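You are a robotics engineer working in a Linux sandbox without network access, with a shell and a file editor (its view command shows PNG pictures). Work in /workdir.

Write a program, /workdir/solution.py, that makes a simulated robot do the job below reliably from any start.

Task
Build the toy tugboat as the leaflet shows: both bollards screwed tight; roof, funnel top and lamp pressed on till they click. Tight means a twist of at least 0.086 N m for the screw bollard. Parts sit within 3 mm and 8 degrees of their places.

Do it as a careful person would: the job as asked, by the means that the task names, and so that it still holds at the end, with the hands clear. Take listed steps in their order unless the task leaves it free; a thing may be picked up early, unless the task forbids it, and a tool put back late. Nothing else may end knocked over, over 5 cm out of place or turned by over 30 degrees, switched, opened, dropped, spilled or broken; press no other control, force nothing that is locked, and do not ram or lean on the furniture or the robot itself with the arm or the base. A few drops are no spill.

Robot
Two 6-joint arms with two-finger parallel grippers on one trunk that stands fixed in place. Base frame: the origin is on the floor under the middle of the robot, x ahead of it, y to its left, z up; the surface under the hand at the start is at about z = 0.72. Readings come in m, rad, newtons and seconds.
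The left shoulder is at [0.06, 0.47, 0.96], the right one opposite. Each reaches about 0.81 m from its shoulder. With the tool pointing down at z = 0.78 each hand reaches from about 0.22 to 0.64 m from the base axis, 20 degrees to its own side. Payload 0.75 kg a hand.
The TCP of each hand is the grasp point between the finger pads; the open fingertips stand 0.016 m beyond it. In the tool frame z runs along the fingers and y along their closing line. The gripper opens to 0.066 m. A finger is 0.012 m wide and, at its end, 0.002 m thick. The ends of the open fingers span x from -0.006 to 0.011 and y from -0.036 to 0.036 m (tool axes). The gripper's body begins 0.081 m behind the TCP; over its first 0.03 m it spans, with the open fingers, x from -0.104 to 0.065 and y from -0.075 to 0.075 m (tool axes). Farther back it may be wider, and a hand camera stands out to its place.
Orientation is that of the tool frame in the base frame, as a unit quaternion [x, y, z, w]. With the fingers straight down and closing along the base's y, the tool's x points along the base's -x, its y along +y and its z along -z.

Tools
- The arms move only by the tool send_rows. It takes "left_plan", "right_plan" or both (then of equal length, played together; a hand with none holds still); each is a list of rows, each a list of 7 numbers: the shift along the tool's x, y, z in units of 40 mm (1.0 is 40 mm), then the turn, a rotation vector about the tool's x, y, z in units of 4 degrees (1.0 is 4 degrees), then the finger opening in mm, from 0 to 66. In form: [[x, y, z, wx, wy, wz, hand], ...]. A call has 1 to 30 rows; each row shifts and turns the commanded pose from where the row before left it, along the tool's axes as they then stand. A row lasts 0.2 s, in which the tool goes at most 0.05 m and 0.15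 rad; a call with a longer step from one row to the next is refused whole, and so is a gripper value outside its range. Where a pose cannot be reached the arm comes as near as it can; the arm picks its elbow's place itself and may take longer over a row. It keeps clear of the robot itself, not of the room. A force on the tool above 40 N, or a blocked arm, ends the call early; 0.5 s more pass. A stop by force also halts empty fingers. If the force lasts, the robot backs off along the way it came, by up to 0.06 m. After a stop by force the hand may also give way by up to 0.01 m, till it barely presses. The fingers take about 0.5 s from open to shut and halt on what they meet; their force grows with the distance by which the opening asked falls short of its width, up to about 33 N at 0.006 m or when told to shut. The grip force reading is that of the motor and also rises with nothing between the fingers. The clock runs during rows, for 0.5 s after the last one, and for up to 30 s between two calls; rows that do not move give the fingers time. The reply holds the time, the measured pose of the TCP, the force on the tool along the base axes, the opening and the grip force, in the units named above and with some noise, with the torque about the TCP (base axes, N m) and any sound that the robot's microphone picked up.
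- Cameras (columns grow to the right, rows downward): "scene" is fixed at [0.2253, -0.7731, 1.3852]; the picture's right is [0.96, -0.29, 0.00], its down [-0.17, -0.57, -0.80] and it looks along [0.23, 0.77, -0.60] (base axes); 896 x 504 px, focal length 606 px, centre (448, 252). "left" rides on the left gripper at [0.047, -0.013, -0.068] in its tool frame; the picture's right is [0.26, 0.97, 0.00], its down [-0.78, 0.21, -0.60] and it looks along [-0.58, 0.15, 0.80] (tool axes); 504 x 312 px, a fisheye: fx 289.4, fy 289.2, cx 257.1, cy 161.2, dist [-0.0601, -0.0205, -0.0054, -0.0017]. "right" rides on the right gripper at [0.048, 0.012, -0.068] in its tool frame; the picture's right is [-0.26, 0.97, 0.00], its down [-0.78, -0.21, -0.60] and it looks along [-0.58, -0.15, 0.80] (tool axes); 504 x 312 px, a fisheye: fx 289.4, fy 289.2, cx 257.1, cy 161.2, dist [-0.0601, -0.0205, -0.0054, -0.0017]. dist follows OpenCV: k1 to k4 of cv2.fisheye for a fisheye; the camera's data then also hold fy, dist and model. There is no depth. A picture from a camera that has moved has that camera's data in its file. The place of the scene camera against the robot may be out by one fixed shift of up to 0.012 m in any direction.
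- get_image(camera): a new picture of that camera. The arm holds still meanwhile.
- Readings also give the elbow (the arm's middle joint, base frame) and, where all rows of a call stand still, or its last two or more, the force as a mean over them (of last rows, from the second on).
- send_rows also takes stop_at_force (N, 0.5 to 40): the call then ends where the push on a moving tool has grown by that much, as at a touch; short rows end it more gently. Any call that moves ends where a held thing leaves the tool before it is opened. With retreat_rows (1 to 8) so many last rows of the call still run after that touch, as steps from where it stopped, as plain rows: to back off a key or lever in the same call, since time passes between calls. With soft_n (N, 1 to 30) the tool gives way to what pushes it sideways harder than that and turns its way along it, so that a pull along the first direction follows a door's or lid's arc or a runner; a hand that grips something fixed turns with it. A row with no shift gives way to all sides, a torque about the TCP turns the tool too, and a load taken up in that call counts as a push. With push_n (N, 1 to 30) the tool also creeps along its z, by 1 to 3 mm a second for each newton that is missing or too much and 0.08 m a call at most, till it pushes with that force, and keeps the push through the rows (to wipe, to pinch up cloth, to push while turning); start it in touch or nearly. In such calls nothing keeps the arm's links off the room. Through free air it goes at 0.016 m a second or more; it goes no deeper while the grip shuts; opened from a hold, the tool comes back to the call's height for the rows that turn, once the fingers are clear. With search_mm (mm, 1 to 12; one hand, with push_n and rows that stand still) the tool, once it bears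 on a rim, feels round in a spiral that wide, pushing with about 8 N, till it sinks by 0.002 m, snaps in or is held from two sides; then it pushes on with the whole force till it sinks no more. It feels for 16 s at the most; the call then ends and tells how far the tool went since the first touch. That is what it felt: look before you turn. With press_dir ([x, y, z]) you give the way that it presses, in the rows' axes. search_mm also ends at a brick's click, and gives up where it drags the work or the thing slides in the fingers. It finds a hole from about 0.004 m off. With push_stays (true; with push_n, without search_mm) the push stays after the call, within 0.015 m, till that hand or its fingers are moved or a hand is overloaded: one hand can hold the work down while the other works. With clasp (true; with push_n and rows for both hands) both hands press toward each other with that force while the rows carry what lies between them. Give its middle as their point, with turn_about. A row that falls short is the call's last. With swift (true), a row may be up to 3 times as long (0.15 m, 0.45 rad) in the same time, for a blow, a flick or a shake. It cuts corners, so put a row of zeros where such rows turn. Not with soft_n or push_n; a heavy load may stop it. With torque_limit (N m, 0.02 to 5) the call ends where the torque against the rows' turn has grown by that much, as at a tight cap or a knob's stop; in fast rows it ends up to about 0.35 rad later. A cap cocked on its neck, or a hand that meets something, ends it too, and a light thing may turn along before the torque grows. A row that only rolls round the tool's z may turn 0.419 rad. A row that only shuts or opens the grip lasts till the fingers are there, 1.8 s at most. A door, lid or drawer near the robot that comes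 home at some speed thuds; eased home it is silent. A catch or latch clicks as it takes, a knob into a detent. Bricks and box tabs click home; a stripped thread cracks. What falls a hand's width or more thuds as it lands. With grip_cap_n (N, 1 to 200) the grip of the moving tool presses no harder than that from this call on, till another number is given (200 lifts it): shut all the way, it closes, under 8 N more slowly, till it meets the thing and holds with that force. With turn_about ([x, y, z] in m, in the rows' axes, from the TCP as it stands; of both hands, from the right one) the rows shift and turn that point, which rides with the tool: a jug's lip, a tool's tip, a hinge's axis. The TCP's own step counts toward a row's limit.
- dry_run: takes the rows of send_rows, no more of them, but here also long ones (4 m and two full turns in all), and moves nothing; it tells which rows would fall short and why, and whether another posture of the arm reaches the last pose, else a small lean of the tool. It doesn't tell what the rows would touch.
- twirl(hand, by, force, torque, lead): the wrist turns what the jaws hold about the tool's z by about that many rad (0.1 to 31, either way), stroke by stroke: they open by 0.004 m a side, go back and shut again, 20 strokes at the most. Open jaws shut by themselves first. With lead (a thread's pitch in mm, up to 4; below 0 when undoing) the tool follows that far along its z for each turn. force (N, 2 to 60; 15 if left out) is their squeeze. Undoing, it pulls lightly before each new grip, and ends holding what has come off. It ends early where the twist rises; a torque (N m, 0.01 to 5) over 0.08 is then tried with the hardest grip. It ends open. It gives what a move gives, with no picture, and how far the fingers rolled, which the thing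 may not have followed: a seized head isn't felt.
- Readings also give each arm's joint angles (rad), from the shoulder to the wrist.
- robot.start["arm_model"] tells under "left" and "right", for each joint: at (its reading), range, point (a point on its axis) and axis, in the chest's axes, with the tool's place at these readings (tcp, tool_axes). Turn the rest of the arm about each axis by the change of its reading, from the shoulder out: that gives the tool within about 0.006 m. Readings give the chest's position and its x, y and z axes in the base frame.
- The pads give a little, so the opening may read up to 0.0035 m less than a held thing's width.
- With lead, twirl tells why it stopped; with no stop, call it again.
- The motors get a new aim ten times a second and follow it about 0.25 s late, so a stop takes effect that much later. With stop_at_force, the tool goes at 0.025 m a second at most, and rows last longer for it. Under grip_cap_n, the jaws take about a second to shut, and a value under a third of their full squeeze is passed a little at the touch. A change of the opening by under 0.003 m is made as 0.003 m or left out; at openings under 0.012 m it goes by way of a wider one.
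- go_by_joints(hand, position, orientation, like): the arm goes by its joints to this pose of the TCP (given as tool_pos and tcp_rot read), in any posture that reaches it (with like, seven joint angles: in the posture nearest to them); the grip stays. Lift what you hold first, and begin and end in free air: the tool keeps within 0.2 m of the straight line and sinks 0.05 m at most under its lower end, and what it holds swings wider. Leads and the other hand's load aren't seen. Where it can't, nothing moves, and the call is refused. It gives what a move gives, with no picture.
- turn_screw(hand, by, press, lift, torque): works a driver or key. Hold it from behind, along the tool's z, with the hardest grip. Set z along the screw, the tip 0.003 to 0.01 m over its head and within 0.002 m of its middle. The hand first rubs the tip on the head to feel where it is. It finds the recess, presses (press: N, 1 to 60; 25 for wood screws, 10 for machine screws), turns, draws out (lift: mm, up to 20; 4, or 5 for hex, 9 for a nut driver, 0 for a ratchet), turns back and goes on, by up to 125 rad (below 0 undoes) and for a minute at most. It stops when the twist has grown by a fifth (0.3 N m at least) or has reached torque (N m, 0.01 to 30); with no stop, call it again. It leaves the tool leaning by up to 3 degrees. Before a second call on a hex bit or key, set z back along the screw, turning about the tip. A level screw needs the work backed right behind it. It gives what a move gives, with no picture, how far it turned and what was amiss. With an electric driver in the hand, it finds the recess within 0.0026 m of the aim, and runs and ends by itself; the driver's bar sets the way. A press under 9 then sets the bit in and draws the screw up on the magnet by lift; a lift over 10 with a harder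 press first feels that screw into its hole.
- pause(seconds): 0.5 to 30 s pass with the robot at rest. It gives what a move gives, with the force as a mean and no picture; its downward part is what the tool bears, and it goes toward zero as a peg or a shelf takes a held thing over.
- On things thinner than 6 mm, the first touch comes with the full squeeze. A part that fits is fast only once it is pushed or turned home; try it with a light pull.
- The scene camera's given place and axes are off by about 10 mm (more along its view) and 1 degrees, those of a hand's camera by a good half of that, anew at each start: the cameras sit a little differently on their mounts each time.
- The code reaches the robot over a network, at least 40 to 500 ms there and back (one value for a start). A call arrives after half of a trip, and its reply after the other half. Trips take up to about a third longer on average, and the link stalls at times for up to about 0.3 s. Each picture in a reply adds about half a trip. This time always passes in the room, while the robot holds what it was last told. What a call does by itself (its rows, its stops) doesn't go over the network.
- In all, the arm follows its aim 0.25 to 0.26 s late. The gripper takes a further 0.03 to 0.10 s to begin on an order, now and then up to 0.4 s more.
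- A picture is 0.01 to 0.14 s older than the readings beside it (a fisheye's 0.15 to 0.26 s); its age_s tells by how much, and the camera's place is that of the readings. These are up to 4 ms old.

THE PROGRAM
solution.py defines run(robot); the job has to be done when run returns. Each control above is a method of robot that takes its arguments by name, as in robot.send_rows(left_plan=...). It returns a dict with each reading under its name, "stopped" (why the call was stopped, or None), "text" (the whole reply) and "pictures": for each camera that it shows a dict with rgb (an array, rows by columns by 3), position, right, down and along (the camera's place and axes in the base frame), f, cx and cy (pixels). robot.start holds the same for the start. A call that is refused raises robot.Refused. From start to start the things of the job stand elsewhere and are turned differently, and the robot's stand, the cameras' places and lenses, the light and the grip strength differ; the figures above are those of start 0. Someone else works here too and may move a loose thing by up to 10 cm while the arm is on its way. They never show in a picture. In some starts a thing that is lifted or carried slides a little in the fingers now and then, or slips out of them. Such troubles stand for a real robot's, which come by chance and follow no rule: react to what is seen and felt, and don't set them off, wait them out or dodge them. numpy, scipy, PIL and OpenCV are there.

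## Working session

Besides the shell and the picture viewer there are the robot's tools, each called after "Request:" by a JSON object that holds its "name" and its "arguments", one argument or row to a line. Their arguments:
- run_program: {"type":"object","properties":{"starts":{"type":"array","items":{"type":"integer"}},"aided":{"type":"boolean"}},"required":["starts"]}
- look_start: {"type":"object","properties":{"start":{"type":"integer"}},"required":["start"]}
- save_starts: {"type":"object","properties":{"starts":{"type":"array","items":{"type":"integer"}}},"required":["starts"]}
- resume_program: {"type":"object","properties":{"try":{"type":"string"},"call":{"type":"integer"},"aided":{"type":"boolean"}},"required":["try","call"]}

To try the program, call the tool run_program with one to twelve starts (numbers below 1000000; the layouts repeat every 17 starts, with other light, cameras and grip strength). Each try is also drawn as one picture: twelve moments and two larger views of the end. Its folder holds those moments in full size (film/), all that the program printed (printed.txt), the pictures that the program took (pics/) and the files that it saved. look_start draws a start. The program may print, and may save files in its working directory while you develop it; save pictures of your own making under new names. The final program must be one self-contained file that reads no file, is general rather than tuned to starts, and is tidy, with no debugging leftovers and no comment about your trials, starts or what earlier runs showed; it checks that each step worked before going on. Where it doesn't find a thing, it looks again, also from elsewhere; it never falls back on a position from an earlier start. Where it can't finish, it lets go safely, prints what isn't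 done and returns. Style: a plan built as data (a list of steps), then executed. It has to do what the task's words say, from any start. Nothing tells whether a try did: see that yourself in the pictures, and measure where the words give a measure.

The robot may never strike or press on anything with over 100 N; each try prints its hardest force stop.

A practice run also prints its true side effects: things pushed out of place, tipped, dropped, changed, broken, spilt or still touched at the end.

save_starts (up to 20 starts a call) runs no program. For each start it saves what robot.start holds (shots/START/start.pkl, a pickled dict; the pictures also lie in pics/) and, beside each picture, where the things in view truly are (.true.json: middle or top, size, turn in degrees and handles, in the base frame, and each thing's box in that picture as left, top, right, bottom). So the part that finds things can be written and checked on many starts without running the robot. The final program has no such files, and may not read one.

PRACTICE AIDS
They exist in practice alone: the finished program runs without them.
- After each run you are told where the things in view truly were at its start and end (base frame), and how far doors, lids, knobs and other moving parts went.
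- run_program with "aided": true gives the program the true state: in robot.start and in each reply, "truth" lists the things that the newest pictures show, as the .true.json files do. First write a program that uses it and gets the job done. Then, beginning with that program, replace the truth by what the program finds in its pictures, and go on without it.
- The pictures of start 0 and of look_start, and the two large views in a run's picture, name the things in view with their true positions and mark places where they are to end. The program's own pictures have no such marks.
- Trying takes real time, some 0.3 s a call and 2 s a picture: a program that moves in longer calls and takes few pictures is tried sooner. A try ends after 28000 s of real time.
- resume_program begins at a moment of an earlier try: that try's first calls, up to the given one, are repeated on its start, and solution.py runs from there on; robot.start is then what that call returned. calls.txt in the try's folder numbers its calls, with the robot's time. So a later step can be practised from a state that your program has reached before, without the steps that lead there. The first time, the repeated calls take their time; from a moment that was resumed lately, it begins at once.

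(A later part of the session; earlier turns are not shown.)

```bash
cd /workdir; cat src/work.py src/steps.py
```

```text
from steps import *
# ---------------------------------------------------------------- picking and placing

STANDING = np.array([3 * MM, 0.4 * MM, 0.2 * MM, 0.012, 0.006, 0.012])
STEADY = np.array([0.3 * MM, 0.3 * MM, 0.4 * MM, 0.012, 0.008, 0.012])
SLIPPING = np.array([1 * MM, 0.3 * MM, 3 * MM, 0.012, 0.06, 0.012])
SEATED = np.array([1.5 * MM] * 3 + [0.03, 0.03, 0.05])
ON_STUD = np.array([0.7 * MM, 0.7 * MM, 4 * MM, 0.01, 0.01, 0.01])
FIRM, THREAD, SCREW_GRIP, SCREW_GAP = 0.13, 1.25 * MM / (2 * np.pi), 20, 5 * MM
PRESSES = (8, 13, 18, 24, 30, 37, 45, 53)
CENTRE = np.zeros((1, 3))


class Hand:
    """The arm at work, the part that it holds, and the pose that it is steering for."""

    def __init__(self, bench):
        self.bench, self.arm, self.part = bench, None, None
        self.hold, self.width, self.share = np.eye(4), 0.0, 0.0
        self.goal, self.marks, self.owed = np.eye(4), CENTRE, 0.0

    @property
    def load(self):
        return carry(self.hold, self.part.shape.skin(5 * MM)) if self.part else NOTHING

    @property
    def points(self):
        return np.concatenate([hand_points(self.arm, self.width if self.part else self.arm.grip), self.load])

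    @property
    def aside(self):
        return self.arm.offset(self.goal, self.marks)[0]

    @property
    def height(self):
        return self.arm.offset(self.goal, self.marks)[1]

    @property
    def emptied(self):
        return self.part is not None and self.arm.opening < self.width - 4 * MM

    def find_in_hand(self, shot, spread, starts):
        """The best fit of the held part from some starts, each a shift across the fingers, a shift down and a pitch."""
        tool, part = self.arm.pose, self.part
        pad = frame(carry(tool, PAD), tool_turn(np.arctan2(-tool[0, 1], tool[1, 1]), 0))
        company, found = around(self.bench.parts, part), []
        for across, down, pitch in starts:
            part.pose = pad @ frame((across * MM, 0, down * MM), rot_y(pitch)) @ inverse(pad) @ tool @ self.hold
            share = fit([shot], company, [part], spread, (8, 5, 3, 2) if len(starts) > 1 else (3, 2), pad, True)[0]
            moved = step_of(inverse(pad) @ part.pose @ inverse(tool @ self.hold) @ pad)
            found.append((share - 0.01 * np.linalg.norm(moved / (MM, MM, MM, 0.05, 0.05, 0.05)), inverse(tool) @ part.pose))
            found[-1] += (moved,)  #DEV
        note('    in hand', len(starts), *max(found, key=lambda trial: trial[0])[::2])  #DEV
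        return max(found, key=lambda trial: trial[0])[:2]

    def look(self, *doubtful, **options):
        """Take a picture; a part in the hand is found anew in it."""
        arm, part = self.arm, self.part
        if not part:
            return self.bench.look(arm, *doubtful, **options)
        if self.emptied:
            raise Setback(f"the {part.kind.name} has slipped out")
        part.pose = arm.pose @ self.hold
        shot = self.bench.look(arm, part, *doubtful, **options)
        if not self.share:
            self.share, self.hold = self.find_in_hand(shot, STANDING, [(across, 0, 0) for across in (0, -2.5, 2.5)])
        else:
            share, hold = self.find_in_hand(shot, STEADY, [(0, 0, 0)])
            if share < max(self.share - 0.12, 0.4):
                starts = [(0, 0, 0), (0, 4, 0), (0, -4, 0), (3, 0, 0), (-3, 0, 0), (0, 0, 0.15), (0, 0, -0.15)]
                share, hold = max((share + 0.05, hold), self.find_in_hand(shot, SLIPPING, starts), key=lambda trial: trial[0])
            self.hold = hold
        part.pose = arm.pose @ self.hold
        note('  look', shot.quality, 'trim', step_of(inverse(arm.pose) @ arm.trim @ arm.pose), 'host', shot.moved, shot)  #DEV
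        return shot

    def confirm(self, part, spread=NEARBY * (0.5, 0.5, 1, 1, 1, 0.3)):
        """See that a part is where it is thought to be, and correct its place."""
        before = part.pose  #DEV
        shot = self.look(part)
        worth, count = merit([shot], self.bench.parts, part, spread, (12, 8, 5, 3, 2))
        note('  look', shot.quality, 'trim', step_of(inverse(self.arm.pose) @ self.arm.trim @ self.arm.pose), 'part', (worth, count), step_of(inverse(before) @ part.pose), shot.moved, shot)  #DEV
        if worth < LIKELY and count > 25:
            self.bench.lose(part)
            raise Setback(f"the {part.kind.name} is not where it was")

    def face(self, part, *eyes):
        """Bring a camera before a part, from another side than some eyes; tells whether one can get there."""
        ground = self.bench.ground()
        for arm in (self.arm, *self.bench.arms):
            joints = arm and viewpoint(arm, ground, part.middle, max(0.16, 1.5 * part.shape.radius), eyes, 0.85)
            if joints is not None:
                self.arm = arm
                self.bench.travel(arm, joints, ground)
                return True
        return False

    def sits(self, part, place, short, above=0.0):
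        """Find a part that is in its place, `short` of it or where it was left; tells whether it sits, or is up to `above` higher."""
        bench, left, shots = self.bench, part.pose, [self.look(part)]
        for slack in (1.0, 1.4):
            seat, trials = place(), []
            for part.pose in (seat, lifted(seat, short), left):
                trials.append((merit(shots, bench.parts, part, SEATED)[0], part.pose))
            worth, part.pose = max(trials, key=lambda trial: trial[0])
            aside, height, turn = part.misfit(seat)
            note('  sits?', np.array([t[0] for t in trials]) * 100, aside / MM, height / MM, np.degrees(turn), shots[-1].moved, shots[-1])  #DEV
            if worth * slack > 0.8 and max(aside, height - above, -height) < 1.8 * MM * slack and turn < 0.07 * slack:
                return True
            if slack == 1 and self.face(part, shots[0].camera[:3, 3]):
                shots.append(self.look(part))
        if worth < LIKELY:
            bench.lose(part)
        return False

    def clearance(self, goal, ground, least):
        """How far above a pose the hand and its load are clear of everything, as far as the arm reaches."""
        heights = np.arange(least, 0.12, 0.005)
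        poses = np.array([lifted(goal, height) for height in heights])
        count = max(int(np.cumprod(self.arm.reaches(poses)).sum()), 1)
        return heights[ground.room(poses[:count], self.points).argmax()]

    def vantage(self, goal, ground, height):
        """A pose above the goal, drawn back so that the camera sees where the fingers are going."""
        above, tilt = lifted(goal, height), np.pi - lean(goal)
        backward = unit(-goal[:3, 2] * (1, 1, 0)) * min(height * np.tan(max(tilt - 0.25, 0)), 0.04) * (goal[2, 0] < 0)
        for share in (1, 0.5):
            poses = np.array([shifted(above, backward * share * k) for k in (0, 0.5, 1)])
            room = ground.room(poses, self.points)
            if self.arm.reaches(poses).all() and room.min() == room[0]:
                return poses[-1]
        return above

    def opening_for(self, pose, width, ground):
        """The opening that leaves the fingers about as much room on their outer sides as toward a part between them."""
        openings = np.minimum(width + 2 * np.array([2.5, 4, 6, 8]) * MM, WIDE_OPEN)
        rooms = [ground.room(pose[None], paired(FINGER_POINTS, opening))[0] for opening in openings]
        return openings[np.minimum((openings - width) / 2, np.array([0, 1, 2, 3, 5, 8, 8])[rooms] * MM).argmax()]

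    def approach(self, goal, least):
        """Go to where the camera sees a goal from above; gives the height over the goal."""
        ground = self.bench.ground(self.part)
        height = self.clearance(goal, ground, least)
        joints = self.arm.joints_at(self.vantage(goal, ground, height))
        if not np.isfinite(joints).all():
            raise Setback(f"the {self.arm.side} arm is too short")
        self.bench.travel(self.arm, joints, ground, self.load)
        return height

    def come_down(self, goal, marks, start, end):
        """Go over the goal at one height and straight down to another."""
        self.goal, self.marks, self.owed = goal, marks, 0.0
        self.arm.follow(self.arm.lines(lifted(goal, start), lifted(goal, end)), settle=3 if self.part else 1)

    def steer(self, drop=0.0, circle=0.0):
        """Steer for the goal, and keep count of how far the arm has fallen short on its way down: that is how hard it pushes."""
        before = self.height
        self.arm.steer(self.goal, self.marks, drop, circle)
        sunk = max(before - self.height, 0)
        self.owed = max(drop - sunk + self.owed * (sunk < max(0.6 * drop, 1.5 * MM)), 0)
        note('    steer', drop / MM, circle / MM, (carry(self.arm.pose, self.marks) - carry(self.goal, self.marks)).mean(0) / MM, self.aside / MM, 'owed', self.owed / MM, 'F', self.arm.force)  #DEV

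    def centre(self, within, times=3):
        for _ in range(times):
            if self.aside > within:
                self.steer()

    def lower(self, height, give=5 * MM, stride=10 * MM, guided=-1.0):
        """Go down till the marks are at a height over their places, or till the arm is held up by `give`.

        Below the height `guided` the seat leads the part, and the goal gives way to it."""
        before = self.height
        for _ in range(40):
            gap, sunk, before = self.height - height, before - self.height, self.height
            if gap < 0.7 * MM or self.owed > give + (sunk > 2 * MM) * (stride - give - 1.5 * MM):
                break
            self.steer(np.clip(gap - self.owed, 1.5 * MM, stride - self.owed))
            if self.height < guided:
                self.goal = shifted(self.goal, (carry(self.arm.pose, self.marks) - carry(self.goal, self.marks)).mean(0) * (0.3, 0.3, 0))

    def rise(self, least=25 * MM):
        """Go straight up till all is clear, and back to where the place just left shows."""
        arm, start, ground = self.arm, self.arm.pose, self.bench.ground(self.part)
        height = self.clearance(start, ground, least)
        try:
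            path = arm.lines(lifted(start, height), self.vantage(start, ground, height), pace=0.7)
        except Setback:
            path = arm.path_to(arm.joints, raised(arm, arm.joints, start[2, 3] + height), 0.5)
        arm.follow(path, free=False, settle=0 if self.part else 2)

    def take(self, move):
        arm, part = move.arm, move.part
        self.arm, arm.grip = arm, self.opening_for(part.pose @ move.tool, move.width, self.bench.ground(part))
        height = self.approach(part.pose @ move.tool, PICK_RISE)
        self.confirm(part)
        goal = part.pose @ move.tool
        arm.shunned.append(goal)
        self.come_down(goal, PAD + np.outer((-0.5, 0.5), (0, move.width, 0)), height, min(part.top - carry(goal, PAD)[2] + 8 * MM, height - 10 * MM))
        self.centre(max((arm.grip - move.width) / 4, 1.5 * MM))
        self.lower(MM)
        self.centre(1.5 * MM, 1)
        if self.height > 3 * MM:
            raise Setback(f"the fingers did not get down beside the {part.kind.name}")
        arm.set_grip(0, grip_cap_n=200)
        note('  gripped', arm.opening / MM, move.width / MM, self.aside / MM, self.height / MM)  #DEV
        if not -5 * MM < arm.opening - move.width < 2 * MM:
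            raise Setback(f"the fingers did not close on the {part.kind.name}")
        seen = carry(inverse(arm.pose) @ goal, PAD)
        self.part, self.width, self.share = part, arm.opening + MM, 0.0
        self.hold = frame((seen[0], 0, seen[2])) @ frame(-PAD) @ inverse(move.tool)
        self.look(spread=DRIFT / 2)
        self.rise(PICK_RISE)
        arm.shunned.pop()

    @property
    def grips(self):
        return Grips(self.part.kind, [(inverse(self.hold), self.width, 0)])

    def bring(self, place, depth, marks, host=None):
        """Hold the part just over its place; gives a function that takes aim anew from a fresh picture."""
        station = Station([self.arm], self.grips, place(), depth + 0.012, RELEASE_GAP).among(self.bench.ground(self.part))
        if not np.isfinite(station.least.min()):
            raise Setback(f"the {self.part.kind.name} cannot be placed as it is held")
        twin = station.best_twin(0, 0)

        def take_aim(spread=DRIFT / 2):
            self.look(spread=spread, host=host)
            self.goal, self.marks = place() @ twin @ inverse(self.hold), carry(self.hold @ inverse(twin), marks)

        height = self.approach(place() @ twin @ inverse(self.hold), depth + 0.025)
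        take_aim(DRIFT)
        self.come_down(self.goal, self.marks, height, depth + 9 * MM)
        take_aim()
        return take_aim

    def insert(self, step, take_aim):
        """Lower the part into its seat, feeling round for the way in wherever it is held up; tells whether it went in."""
        self.centre(1.2 * MM)
        self.lower(step.depth + 2.5 * MM)
        self.centre(1.0 * MM, 1)
        for count in range(10):
            self.lower(step.rests - 3 * MM, 3 * MM, 5 * MM, step.depth - 3 * MM)
            if self.height < step.rests + (min(2.5 * MM, (step.depth - step.rests) / 2) if count else 0.7 * MM):
                return self.aside < 6 * MM
            if count % 3 == 2:
                take_aim()
            elif count > 5:
                self.goal = shifted(self.goal, rot_z(2.4 * count) @ (2 * MM, 0, 0))
            self.steer(max(4.5 * MM - self.owed, MM * (self.owed < 7 * MM)), min(3 + count, 7) * MM)
        return False

    def press(self):
        """Push the part down ever harder, till it clicks."""
        arm, clicks, start = self.arm, self.arm.link.clicks, self.arm.pose
        for force in PRESSES:
            arm.push(start, self.marks.mean(0), force)
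            note('  press', force, self.height / MM, self.aside / MM, arm.force, str({k: v for k, v in arm.link.reply.items() if not k.startswith(('left', 'right', 'chest', 'pictures', 'text', 'truth', 'clock', 'stopped'))}))  #DEV
            if arm.link.clicks > clicks or self.height < -6 * MM:
                break

    def put(self, step, place, host):
        """Put the held part in its place and, if that is asked, press it on; tells whether all went well."""
        clicks, take_aim = self.arm.link.clicks, self.bring(place, step.depth, step.marks, host)
        for again in range(3):
            if again:
                self.come_down(self.goal, self.marks, step.depth + 9 * MM, step.depth + 9 * MM)
                take_aim()
            went_in = self.insert(step, take_aim)
            if step.fasten == "press":
                if self.arm.link.clicks == clicks and self.height < step.depth + 2 * MM and self.aside < 4 * MM:
                    self.press()
                went_in = self.arm.link.clicks > clicks
            note('  put', went_in, self.height / MM, self.aside / MM)  #DEV
            if went_in or self.height < step.depth - 4 * MM and self.aside < 4 * MM and (again or step.fasten != "press"):
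                return went_in
            self.arm.ease_off()
        self.arm.shunned.append(self.goal)
        raise Setback(f"the {self.part.kind.name} did not go in")

    def let_go(self):
        arm, part = self.arm, self.part
        arm.ease_off()
        part.pose, self.part = arm.pose @ self.hold, None
        arm.set_grip(self.opening_for(arm.pose, self.width, self.bench.ground(part)))
        note('  opened', arm.opening / MM, arm.grip / MM, (arm.pose @ self.hold - part.pose)[:3, 3] / MM)  #DEV
        self.rise()

    def set_down(self, pose):
        part = self.part
        self.bring(lambda: pose, 0.0, CENTRE)
        self.lower(-3 * MM, 2.5 * MM, 5 * MM)
        if self.height > 4.5 * MM:
            raise Setback(f"something is in the way of the {part.kind.name}")
        self.let_go()
        resting = self.goal @ self.hold
        part.pose = shifted(resting, (part.middle - carry(resting, part.shape.middle)) * (1, 1, 0))
        self.confirm(part)

    def put_away(self):
        """Put the held part on a free spot of the board, upright if the grip allows it."""
        part, here = self.part, self.arm.pose[:3, 3]
        for rests in (part.kind.rests[:1], part.kind.rests[1:]):
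            spot = best_spot(self.bench, self.bench.ground(part), self.grips, [self.arm], rests,
                             lambda spot: spot.least.min() + 10 * np.linalg.norm(spot.pose[:3, 3] - here))
            if spot is not None:
                return self.set_down(spot.pose)
        self.goal, self.marks, self.owed = lifted(self.arm.pose, -0.3), PAD[None], 0.0
        self.lower(0.0, 3 * MM, 8 * MM)
        self.let_go()
        self.bench.lose(part)

    def recover(self):
        """After a setback: get clear of the work, with an empty hand."""
        arm = self.arm
        if arm is None:
            return
        arm.ease_off()
        if self.emptied:
            self.bench.lose(self.part, carry(arm.pose, PAD))
            self.part = None
        if not self.part and arm.grip == 0:
            arm.set_grip(arm.opening + 6 * MM)
        if self.bench.ground(self.part).room(arm.pose[None], self.points)[0] < AMPLE:
            self.rise()
        if self.part:
            self.put_away()

    def push(self, part, stroke):
        """Move a part along the board with a fingertip, without bearing down on it, and find it again."""
        self.arm, stroke.arm.grip, before = stroke.arm, stroke.opening, part.middle
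        height = self.approach(stroke.tool, PICK_RISE)
        self.confirm(part)
        self.come_down(shifted(stroke.tool, part.middle - before), stroke.tip[None], height, stroke.depth + 8 * MM)
        self.centre(1.2 * MM)
        self.lower(0.0, 3 * MM, 5 * MM)
        self.arm.ease_off()
        start = lifted(self.goal, max(self.height, 0))
        path = self.arm.joints_at(np.array([shifted(start, stroke.shift * part) for part in eased(7)]))
        if np.isfinite(path).all():
            self.arm.follow(path, free=False)
        note('  pushed', start[2, 3] / MM - self.goal[2, 3] / MM, (self.arm.pose - shifted(self.goal, stroke.shift))[:3, 3] / MM, self.arm.force)  #DEV
        self.bench.lose(part, part.middle + stroke.shift)
        self.rise(PICK_RISE)
        self.bench.seek()

    def screw(self, part, seat):
        """Turn a bollard down its stud stroke by stroke, till a twist of FIRM stops the hand, and does so again in a new grip."""
        pinch = part.kind.pinches[0]
        opening = pinch.width + 2 * SCREW_GAP
        arm, swing = plan_swing(self.bench.arms, self.bench.ground(part), carry(seat, pinch.point), opening)
        self.arm, arm.grip = arm, opening
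        arm.shunned.append(swing[0])
        height = self.approach(swing[0], PICK_RISE)
        self.confirm(part, ON_STUD)
        to_go, stopped = max(part.pose[2, 3] - seat[2, 3], 0) / THREAD, False
        note('  screw', arm.side, len(swing), np.degrees(np.arccos(-swing[0][2, 2])), step_of(inverse(seat) @ part.pose), 'to go', to_go)  #DEV
        swing[:, :2, 3] += part.pose[:2, 3] - seat[:2, 3]
        self.come_down(swing[0], PAD[None], height, to_go * THREAD + 15 * MM)
        self.centre(1.5 * MM)
        while to_go > -5 * np.pi:
            poses = lifted(swing[:6] if stopped else swing, max(to_go - 1, 0) * THREAD)
            self.goal, self.owed = poses[0], 0.0
            self.lower(2 * MM)
            self.centre(2 * MM, 2)
            arm.set_grip(0, grip_cap_n=SCREW_GRIP)
            if abs(arm.opening - pinch.width) > 2.5 * MM or self.height > 4.5 * MM:
                raise Setback("the fingers did not close on the bollard")
            before, stopped = stopped, arm.turn(poses[1:], FIRM)
            at = np.linalg.norm(poses[:, :3, :3] - arm.pose[:3, :3], axis=(1, 2)).argmin()
            to_go -= at * SWING_STEP
            note('    stroke', at, 'to go', to_go, stopped, arm.twist, np.array(arm.offset(poses[at], self.marks)) / MM, arm.opening / MM, arm.force)  #DEV
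            arm.ease_off()
            arm.set_grip(opening)
            arm.get_in_step()
            part.pose = lifted(seat, max(to_go, 0) * THREAD)
            if before and stopped:
                arm.shunned.pop()
                return self.rise()
            arm.follow(arm.joints_at(poses[list(range(at, -1, -1)) + [0]]), free=False)
        raise Setback("the bollard did not come tight")
from plan import *
# ---------------------------------------------------------------- the plan

class Step:
    """A part to be fitted: on which part and where, how deep it goes in, and which of its points have to meet."""

    def __init__(self, name, kind, host, at, depth, fasten=None, marks=((0, 0, 0),), yaw=0.0, rests=0.0):
        self.name, self.kind, self.host, self.fasten, self.rests = name, kind, host, fasten, rests * MM
        self.offset, self.depth, self.marks = frame(np.array(at) * MM, rot_z(yaw)), depth * MM, np.array(marks) * MM


def corners(length, width):
    return level(oblong(length, width), 0)


STEPS = [
    Step("aft ballast weight", WEIGHT, "hull", (POCKETS[0], 0, FLOOR), 4.4, marks=corners(14, 14)),
    Step("fore ballast weight", WEIGHT, "hull", (POCKETS[1], 0, FLOOR), 4.4, marks=corners(14, 14)),
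    Step("deck", DECK_PLATE, "hull", (-0.75, 0, RIM), 20.5, marks=[(x, 0, 0) for x in HOLES]),
    Step("aft bollard", BOLLARD, "hull", (STUDS[0], 0, RIM + DECK), 14.6, "screw", rests=7.6),
    Step("fore bollard", BOLLARD, "hull", (STUDS[1], 0, RIM + DECK), 14.6, "screw", rests=7.6),
    Step("port barrel", BARREL, "deck", (*CUP, DECK), 6.4),
    Step("starboard barrel", BARREL, "deck", (CUP[0], -CUP[1], DECK), 6.4),
    Step("port life ring", LIFE_RING, "deck", (*PEG, DECK), 11.1),
    Step("starboard life ring", LIFE_RING, "deck", (PEG[0], -PEG[1], DECK), 11.1),
    Step("cabin", CABIN_BOX, "deck", (0.15, 0, DECK), 12.6, marks=corners(45, 23)),
    Step("lower red funnel ring", RED_RING, "cabin", (POST, 0, CABIN), 51.5),
    Step("white funnel ring", WHITE_RING, "cabin", (POST, 0, CABIN + RING), 51.5 - RING),
    Step("upper red funnel ring", RED_RING, "cabin", (POST, 0, CABIN + 2 * RING), 51.5 - 2 * RING),
    Step("funnel top", FUNNEL_TOP, "cabin", (POST, 0, CABIN + 3 * RING + 0.8), 50.7 - 3 * RING, "press", rests=2.5),
    Step("wheelhouse", WHEELHOUSE, "cabin", (26.95, 0, CABIN), 7.2, marks=corners(16, 19)),
    Step("roof", ROOF_PLATE, "wheelhouse", (0, 0, HOUSE), 5.3, "press", corners(18, 21), rests=2.5),
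    Step("mast", MAST, "roof", (0, 0, ROOF), 11.7),
    Step("pennant", PENNANT, "mast", (0, 0, 26), 40.7, yaw=np.pi),
    Step("lamp", LAMP, "mast", (0, 0, 57.2), 9.5, "press", rests=4),
    Step("paddle wheel", WHEEL, "hull", FORK, 27.0, marks=[(0, y, 0) for y in (-27, 27)]),
]
```

```bash
cd /workdir; cat src/job.py src/plan.py
```

```text
from work import *
# ---------------------------------------------------------------- the job

TRIES = 7


class Job:
    """Works through the plan, and keeps count of the parts that are fitted."""

    def __init__(self, robot):
        self.link = Link(robot)
        self.bench = Bench(self.link)
        self.hand, self.fitted, self.astray = Hand(self.bench), {}, []

    @property
    def undone(self):
        return [step for step in STEPS if self.fitted.get(step.name) not in self.bench.parts]

    def seat(self, step):
        return self.fitted[step.host].pose @ step.offset

    def persist(self, name, action, *arguments):
        """Do something, and after a setback get clear and take it up anew."""
        for count in range(TRIES):
            try:
                if count:
                    self.hand.recover()
                return action(*arguments)
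            except Setback as trouble:
                note('!! setback', name, str(trouble))  #DEV
                print(f"{name}: {trouble}")
        raise Setback(f"{name} keeps going wrong")

    def survey(self):
        self.bench.survey()
        self.fitted["hull"] = self.bench.hull

    def shift(self, part, move, coming=()):
        """Make a planned move, but push a part that is too hemmed in for it; tells whether the part is now in the hand."""
        bench, hand = self.bench, self.hand
        stroke = plan_push(bench, part, coming) if pick_toll(bench, part, bench.ground(part)) > CRAMPED else None
        if stroke:
            note(part.kind.name, 'push', stroke.arm.side, np.degrees(np.pi - lean(stroke.tool)), stroke.tip / MM, stroke.shift / MM, 'toll', stroke.toll, 'at', (carry(stroke.tool, stroke.tip) - part.middle) / MM)  #DEV
            hand.push(part, stroke)
        elif np.isfinite(move.toll):
            note(part.kind.name, move.arm.side, 'tilt', np.degrees(np.arctan2(-(part.pose @ move.tool)[2, 0], -(part.pose @ move.tool)[2, 2])), 'toll', move.toll, 'relay' * (move.relay is not None))  #DEV
            hand.take(move)
            if move.relay is not None:
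                hand.set_down(move.relay)
        elif not coming:
            raise Setback(f"there is no way to grip the {part.kind.name}")
        return hand.part is part

    def clear_the_way(self):
        """Move the parts that would be hard to reach by the time they are needed."""
        bench, built = self.bench, {"hull": self.bench.hull}
        for index, step in enumerate(STEPS):
            seat, coming = built[step.host].pose @ step.offset, list(built.values())
            used = [part for part in bench.parts if not part.fitted and all(part.kind is not later.kind for later in STEPS[index:])]
            for _ in range(9):
                bench.seek()
                tolls = {part: pick_toll(bench, part, bench.ground(part, *used, coming=coming)) for part in bench.loose(step.kind)}
                for part in [part for part, toll in tolls.items() if toll > 6][:2]:
                    if tolls[part] > min(pick_toll(bench, part, bench.ground(part)) + 4, CRAMPED):
                        self.shift(part, plan_move(bench, part, seat, step.depth + 0.015, coming), coming)
                        break
                else:
                    break
            built[step.name] = Part(step.kind, seat)

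    def fetch(self, step):
        """Get a part for a step into the hand, in a grip that suits its seat."""
        bench = self.bench
        for _ in range(8):
            bench.seek(everywhere=not bench.loose(step.kind))
            moves = [plan_move(bench, part, self.seat(step), step.depth + 0.015) for part in bench.loose(step.kind)]
            if not moves:
                raise Setback(f"no {step.kind.name} is to be seen")
            move = min(moves, key=lambda move: move.toll)
            if self.shift(move.part, move):
                return move.part
        raise Setback(f"the {step.kind.name} cannot be gripped the right way")

    def sits(self, part, step, fastened=False):
        """Look whether a part is in its seat; one that has yet to be screwed down may be on its way there."""
        above = step.rests * (step.fasten == "screw" and not fastened)
        return self.hand.sits(part, lambda: self.seat(step), above or min(step.depth, 5 * MM), above)

    def in_place(self, step):
        """The part that an earlier attempt has left in the seat or let fall into it, if there is one."""
        bench, seat = self.bench, self.seat(step)
        if step.kind in bench.missing and any(np.linalg.norm((lead - seat[:3, 3])[:2]) < 0.04 for lead in bench.leads):
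            bench.add(Part(step.kind, seat))
        for part in bench.loose(step.kind):
            if part.misfit(seat)[0] < 4 * MM:
                self.hand.face(part)
                if self.sits(part, step) and step.fasten != "press":
                    return part

    def carry_out(self, step):
        note('STEP', step.name)  #DEV
        hand, part = self.hand, self.in_place(step)
        if not part:
            part = self.fetch(step)
            went_in = hand.put(step, lambda: self.seat(step), self.fitted[step.host])
            hand.let_go()
            if not self.sits(part, step):
                raise Setback(f"the {step.kind.name} does not sit in its place")
            if step.fasten == "press" and not went_in:
                raise Setback(f"the {step.kind.name} did not click")
        if step.fasten == "screw":
            hand.screw(part, self.seat(step))
            if not self.sits(part, step, True):
                raise Setback("the bollard is not right down")
        part.pose, part.fitted, self.fitted[step.name] = self.seat(step), True, part

    def inspect(self):
        """Look the boat over from both sides; a part that has left its place counts as lost."""
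        bench, hand, shots = self.bench, self.hand, []
        for hand.arm in bench.arms:
            ground, eyes = bench.ground(), []
            for _ in range(2):
                joints = viewpoint(hand.arm, ground, bench.hull.pose[:3, 3] + (0, 0.02, 0.09), 0.25, eyes, 0.8)
                if joints is not None:
                    bench.travel(hand.arm, joints, ground)
                    shots.append(hand.look())
                    eyes.append(shots[-1].camera[:3, 3])
        note('inspect', *shots)  #DEV
        self.astray = []
        for step in STEPS:
            part = self.fitted[step.name]
            seat = part.pose
            worth, count = merit(shots, bench.parts, part, SEATED)
            note('  ', step.name, worth, count, np.array(part.misfit(seat)) / (MM, MM, np.pi / 180))  #DEV
            if count > 40 and (worth < LIKELY or (np.array(part.misfit(seat)) > (3 * MM, 3 * MM, 0.14)).any()):
                hand.face(part)
                if not self.sits(part, step, True):
                    self.astray.append(step)
            part.pose = self.seat(step)

    def build(self):
        self.persist("survey", self.survey)
        self.persist("clearing the way", self.clear_the_way)
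        for _ in range(2):
            for step in self.undone:
                self.persist(step.name, self.carry_out, step)
            self.persist("inspection", self.inspect)
            if not self.undone:
                break

    def wind_up(self):
        self.hand.recover()
        for arm in self.bench.arms:
            self.bench.park(arm)


def run(robot):
    job = Job(robot)
    for action in (job.build, lambda: job.persist("winding up", job.wind_up)):
        try:
            action()
        except Setback as trouble:
            print(f"Giving up: {trouble}.")
    faults = [step.name for step in STEPS if step in job.undone + job.astray]
    print(f"Not done: {', '.join(faults)}." if faults else "The tugboat is built.")
from bench import *
# ---------------------------------------------------------------- choosing grips

FINGER_TOLL = np.array([np.inf, 14, 6, 2, 0.7, 0.2, 0])
PALM_TOLL = np.array([np.inf, np.inf, 30, 10, 4, 1, 0])
RELAY_TOLL, HOOK_TOLL, CRAMPED, SWING_STEP = 7.0, 4.0, 10.0, 0.13
STROKES = ((40 * MM, 5 * MM, 0.0), (22 * MM, 3.3 * MM, 4.0))
FINGER_END = FINGERS[1].skin(2 * MM)
FINGER_END = FINGER_END[FINGER_END[:, 2] > 2 * MM]
PUSH_TURNS = np.array([tool_turn(yaw, tilt) @ rot_z(roll) for yaw in np.radians(range(-70, 71, 10))
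                       for tilt in np.radians(range(0, 66, 5)) for roll in np.radians(range(-180, 180, 15))])
PICK_GAP, RELEASE_GAP, PICK_RISE = 4 * MM, 2 * MM, 30 * MM


def strain(arm, tools):
    """The toll for holding the tool in some poses; it grows near the ends of the joints' travel and near poses that failed."""
    joints = arm.joints_at(tools)
    near = np.stack([(joints[..., 1] - 1.12) / 0.11, (0.75 - joints[..., 2]) / 0.39, (0.7 - joints[..., 4]) / 0.44,
                     (joints[..., 4] - 1.7) / 0.4, (np.abs(joints[..., 3]) - 1.3) / 1.1, (np.abs(joints[..., 5]) - 2.2) / 0.75], -1)
    toll = 4 * (np.maximum(near, 0) ** 2).sum(-1) + 3 * (1 + tools[..., 2, 2]) + 0.05 * joints[..., 5] ** 2
    for pose in arm.shunned:
        close = np.linalg.norm(tools[..., :2, 3] - pose[:2, 3], axis=-1) < 0.02
        toll += 4 * close * np.exp(-((tools[..., :3, :3] - pose[:3, :3]) ** 2).sum((-1, -2)) / 0.2)
    return np.where(((joints > JOINT_LOW) & (joints < JOINT_HIGH)).all(-1), toll, np.inf)


class Grips:
    """Ways to hold a part: poses of the tool in the part's frame, each with a width and a toll."""

    def __init__(self, kind, given=None):
        given = given or [(tool, pinch.width, pinch.toll) for pinch in kind.pinches for tool in pinch.tools]
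        self.kind, self.twins = kind, np.array(kind.twins)
        self.tools, self.widths, self.tolls = map(np.array, zip(*given))

    def possible(self, pose):
        """The pairs of a twin and a grip in which the hand comes from above and keeps clear of the part itself."""
        part = Part(self.kind, frame(rot=pose[:3, :3]))
        tools = part.pose @ self.twins[:, None] @ self.tools
        twin, grip = np.nonzero((tools[..., 2, 2] < -0.2) & (np.abs(tools[..., 2, 1]) < 0.12))
        alone, toll = Ground([part], floor=-1, corner=(-0.17, -0.17), size=(340, 340)), self.tolls[grip].astype(float)
        for width in np.unique(self.widths[grip]):
            some, opening = self.widths[grip] == width, width + 2 * PICK_GAP
            poses = tools[twin[some], grip[some]]
            palm = np.concatenate([PALM_POINTS, PALM_POINTS * (1, -1, 1), paired(KNUCKLE_POINTS, opening)])
            toll[some] += PALM_TOLL[alone.room(poses, palm)] + np.where(alone.room(poses, paired(FINGER_POINTS, opening)), 0, np.inf)
        keep = np.isfinite(toll)
        return twin[keep], grip[keep], toll[keep]


class Station:
    """A part's pose, with the least toll and the best twin for each arm and grip there."""

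    def __init__(self, arms, grips, pose, rise=PICK_RISE, gap=PICK_GAP, possible=None):
        self.arms, self.grips, self.pose, self.gap = arms, grips, pose, gap
        self.twin, self.grip, toll = possible or grips.possible(pose)
        self.tools = pose @ grips.twins[self.twin] @ grips.tools[self.grip]
        self.tolls = np.array([toll + (strain(arm, self.tools) + strain(arm, lifted(self.tools, rise))) / 2 for arm in arms])

    def among(self, ground):
        """Add the toll for coming near other things."""
        for arm, tolls in zip(self.arms, self.tolls):
            for width in np.unique(self.grips.widths):
                some, opening = np.isfinite(tolls) & (self.grips.widths[self.grip] == width), width + 2 * self.gap
                tolls[some] += FINGER_TOLL[ground.room(self.tools[some], paired(FINGER_POINTS, opening))]
                some &= np.isfinite(tolls)
                tolls[some] += PALM_TOLL[ground.room(self.tools[some], palm_points(arm, opening))]
        return self

    @property
    def least(self):
        least = np.full((len(self.arms), len(self.grips.tools)), np.inf)
        for row, tolls in zip(least, self.tolls):
            np.minimum.at(row, self.grip, tolls)
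        return least

    def best_twin(self, arm, grip):
        return self.grips.twins[self.twin[np.where(self.grip == grip, self.tolls[arm], np.inf).argmin()]]


class Move:
    """One carry of a part: by which arm, in which grip, and to which spot on the board if not to its seat."""

    def __init__(self, part, start, end, relay=None, extra=0.0):
        tolls = start.least + end.least
        arm, grip = np.unravel_index(tolls.argmin(), tolls.shape)
        self.part, self.relay, self.toll = part, relay, tolls.min() + extra
        if np.isfinite(self.toll):
            self.arm, self.width = start.arms[arm], start.grips.widths[grip]
            self.tool = start.best_twin(arm, grip) @ start.grips.tools[grip]


def free_spots(bench, ground, kind, rest):
    """Poses in which a part, lying as in `rest`, can be put down on the board with room around it."""
    on_end = abs(rest[2, 2]) > 0.9
    yaws = np.radians(np.arange(0, 360 / kind.repeats if on_end else 360, 30))
    rest = frame(rot=rest[:3, :3])
    rest = shifted(rest, -UP * carry(rest, kind.shape.vertices)[:, 2].min())
    places = [frame((x, y, 0), rot_z(yaw)) for x in np.arange(-0.28, 0.281, 0.035) for y in np.arange(-0.15, 0.151, 0.03) for yaw in yaws]
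    places = np.array(places) @ rest
    corners = np.array(list(np.ndindex(2, 2, 2))) * (kind.shape.high - kind.shape.low) + kind.shape.low
    placed = corners @ places[:, :3, :3].transpose(0, 2, 1) + places[:, None, :3, 3]
    poses = bench.board.pose @ places[(np.abs(placed[..., :2]) < BOARD.shape.high[:2] - 8 * MM).all((1, 2))]
    return poses[ground.room(lifted(poses, 0.014), kind.shape.skin(7 * MM)) == AMPLE]


def best_spot(bench, ground, grips, arms, rests, toll_of, limit=np.inf):
    """The spot on the board for which `toll_of` its station is least."""
    stations = []
    for rest in rests:
        possible = grips.possible(rest)
        stations += [Station(arms, grips, pose, possible=possible) for pose in free_spots(bench, ground, grips.kind, rest)]
    bounds, best = [toll_of(station) for station in stations], (limit, None)
    for index in np.argsort(bounds)[:60]:
        if bounds[index] < best[0] - 0.5:
            best = min(best, (toll_of(stations[index].among(ground)), stations[index]), key=lambda pair: pair[0])
    return best[1]


def pick_toll(bench, part, ground):
    return Station(bench.arms, Grips(part.kind), part.pose).among(ground).least.min()


def plan_move(bench, part, seat, rise, coming=()):
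    """The best next move of a part toward its seat: straight there, or to a spot where it can be gripped anew.

    With parts that are `coming` before it, the move is to a spot that they leave within reach."""
    grips, ground, arms = Grips(part.kind), bench.ground(part), bench.arms
    later = bench.ground(part, coming=coming) if coming else ground
    start, end = Station(arms, grips, part.pose).among(ground), Station(arms, grips, seat, rise, RELEASE_GAP).among(later)
    move, first, last = Move(part, start, end, extra=np.inf if coming else 0.0), start.least, end.least
    limit = move.toll - RELAY_TOLL
    if limit > first.min() + last.min() + 1:
        rests = [rest for rest in part.kind.rests if rest[2, 2] > 0.9 or abs(rest[2, 2]) < 0.5 and not part.upright]
        for onward in (lambda least: (least + last).min(), lambda least: 50 + np.minimum(least.min(1), 9).sum()):
            spot = best_spot(bench, later, grips, arms, rests, lambda spot: (spot.least + first).min() + onward(spot.least), limit)
            if spot is not None:
                return Move(part, start, spot, spot.pose, RELAY_TOLL + onward(spot.least))
    return move


def push_ends(bench, part, coming):
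    """The shifts along the board that take a part to where it can be gripped, with their tolls, the best first."""
    ground, later, grips = bench.ground(part), bench.ground(part, coming=coming), Grips(part.kind)
    skin, ends = part.shape.skin(4 * MM), []
    poses = [spun(part.pose, turn, part.middle) for turn in ((0,) if part.kind.repeats == ROUND and part.upright else (-0.25, 0.25))]
    possible = [grips.possible(pose) for pose in poses]

    def toll_at(shift, ground):
        return max(Station(bench.arms, grips, shifted(pose, shift), possible=ways).among(ground).least.min()
                   for pose, ways in zip(poses, possible))

    for way in (rot_z(angle)[:, 0] for angle in np.radians(range(0, 360, 10))):
        before = np.inf
        for length in np.arange(0.02, 0.17, 0.015):
            room = ground.room(np.array([shifted(part.pose, way * gone + UP * 3 * MM) for gone in np.arange(0, length, 0.005)]), skin)
            on_board = np.abs(carry(inverse(bench.board.pose), part.middle + way * length)) < BOARD.shape.high - 0.01
            if room.min() < min(room[0], 3) or not on_board[:2].all():
                break
            toll = toll_at(way * length, later)
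            if coming and toll > RELAY_TOLL:
                toll = min(toll, toll_at(way * length, ground) + RELAY_TOLL)
            ends.append((max(toll, min(before, toll + 10)) + 40 * length, way * length))
            if max(toll, before) < 3:
                break
            before = toll
    return sorted((end for end in ends if np.isfinite(end[0])), key=lambda end: end[0])


class Stroke:
    """The best way for a fingertip to push a part a little way along the board, or to draw it by its hollow."""

    def __init__(self, arms, ground, part, shift, depth, limit):
        self.shift, self.depth, self.toll, self.arm = shift, depth, limit, None
        self.ground, self.alone = ground, Ground([part], floor=-1, corner=part.middle[:2] - 0.17, size=(340, 340))
        way, middle = unit(shift), np.append(part.middle[:2], part.top - depth)
        rear = middle + way * (((carry(part.pose, part.shape.vertices) - middle) @ way).min() - 2.5 * MM)
        for arm, side in ((arm, side) for side in (0, -1, 1) for arm in arms):
            opening = abs(side) * WIDE_OPEN
            ends = paired(FINGER_END, opening)
            ends, turns = ends[ends[:, 1] * side >= 0], rot_z(arm.bearing(middle)) @ PUSH_TURNS
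            placed = ends @ turns.transpose(0, 2, 1)
            lowest = placed[..., 2].min(1)
            rise = placed[..., 2] - lowest[:, None]
            tips = ends[np.where(rise < depth, placed @ way, -1).argmax(1)]
            self.weigh(arm, opening, turns, tips, rear - np.outer(lowest, UP), 0.0)
            if part.kind.hollow and part.upright:
                tips = (rise < 2.5 * MM) @ ends / (rise < 2.5 * MM).sum(1, keepdims=True)
                spare = part.kind.hollow - 2 * MM - (np.linalg.norm(ends - tips[:, None], axis=2) * (rise < 2.5 * MM)).max(1)
                spots = middle + np.outer(spare, way) - np.outer(lowest, UP)
                self.weigh(arm, opening, turns[spare > 0], tips[spare > 0], spots[spare > 0], HOOK_TOLL)

    def weigh(self, arm, opening, turns, tips, spots, extra):
        """Try turns of the tool, each with a tip over a spot and the tool's origin at the height of that spot."""
        tools = np.tile(np.eye(4), (len(turns), 1, 1))
        tools[:, :3, :3], tools[:, :3, 3] = turns, spots - (turns @ tips[..., None])[..., 0] * (1, 1, 0)
        tolls, fingers = np.zeros(len(tools)), paired(FINGER_POINTS, opening)
        for poses in (tools, tools + frame(self.shift) - np.eye(4)):
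            toll = np.maximum(strain(arm, poses), strain(arm, lifted(poses, PICK_RISE))) + extra + (opening > 0)
            for table, points in ((FINGER_TOLL, fingers), (PALM_TOLL, palm_points(arm, opening))):
                some = np.maximum(toll, tolls) < self.toll
                toll[some] += table[self.ground.room(poses[some], points)]
            tolls = np.maximum(tolls, toll)
        some = np.flatnonzero(tolls < self.toll)
        some = some[self.alone.room(lifted(tools[some], (self.depth + MM) * (extra > 0)), fingers) > 0]
        if len(some):
            best = some[tolls[some].argmin()]
            self.toll, self.arm, self.opening, self.tool, self.tip = tolls[best], arm, opening, tools[best], tips[best]


def plan_push(bench, part, coming=()):
    """The first of the strokes that take a part to where it can be gripped, or None."""
    ground, ends, best = bench.ground(part), push_ends(bench, part, coming), (np.inf, None)
    for first, depth, extra in STROKES:
        for end_toll, shift in ends[:8]:
            length, strokes = np.linalg.norm(shift), []
            stops = np.array([0, *np.linspace(min(first, length), length, int(max(length - first, 0) / STROKES[0][0] + 1.9))]) / length
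            for start, stop in zip(stops, stops[1:]):
                there = Part(part.kind, shifted(part.pose, shift * start))
                strokes.append(Stroke(bench.arms, ground, there, shift * (stop - start), depth, best[0] - end_toll - extra - 0.5))
                if strokes[-1].arm is None:
                    break
            else:
                best = end_toll + extra + max(stroke.toll for stroke in strokes), strokes[0]
    return best[1]


def plan_swing(arms, ground, centre, opening):
    """The longest clockwise swing of a hand round an upright line: the arm, and its poses at steps of SWING_STEP."""
    swings = []
    for arm, tilt in ((arm, tilt) for arm in arms for tilt in np.radians(range(-20, 56, 5))):
        yaws = arm.bearing(centre) + np.arange(np.pi, -np.pi, -SWING_STEP)
        poses = np.array([frame(centre, tool_turn(yaw, tilt)) @ frame(-PAD) for yaw in yaws])
        tolls = np.maximum(strain(arm, poses), strain(arm, lifted(poses, PICK_RISE)))
        free = np.flatnonzero(tolls < 6)
        free = free[(ground.room(poses[free], paired(FINGER_POINTS, opening)) > 3) & (ground.room(poses[free], palm_points(arm, opening)) > 4)]
        for good in (free[tolls[free] < limit] for limit in (1.5, 2.5, 4, 6)):
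            for run in np.split(good, np.flatnonzero(np.diff(good) > 1) + 1):
                spare = max(len(run) - int(np.pi / SWING_STEP), 0) // 2
                run = run[spare:len(run) - spare]
                if len(run) > 6:
                    swings.append((len(run) * np.cos(tilt) - 3 * tolls[run].max(), arm, poses[run]))
    if not swings:
        raise Setback("no hand can swing round the bollard")
    return max(swings, key=lambda swing: swing[0])[1:]
```

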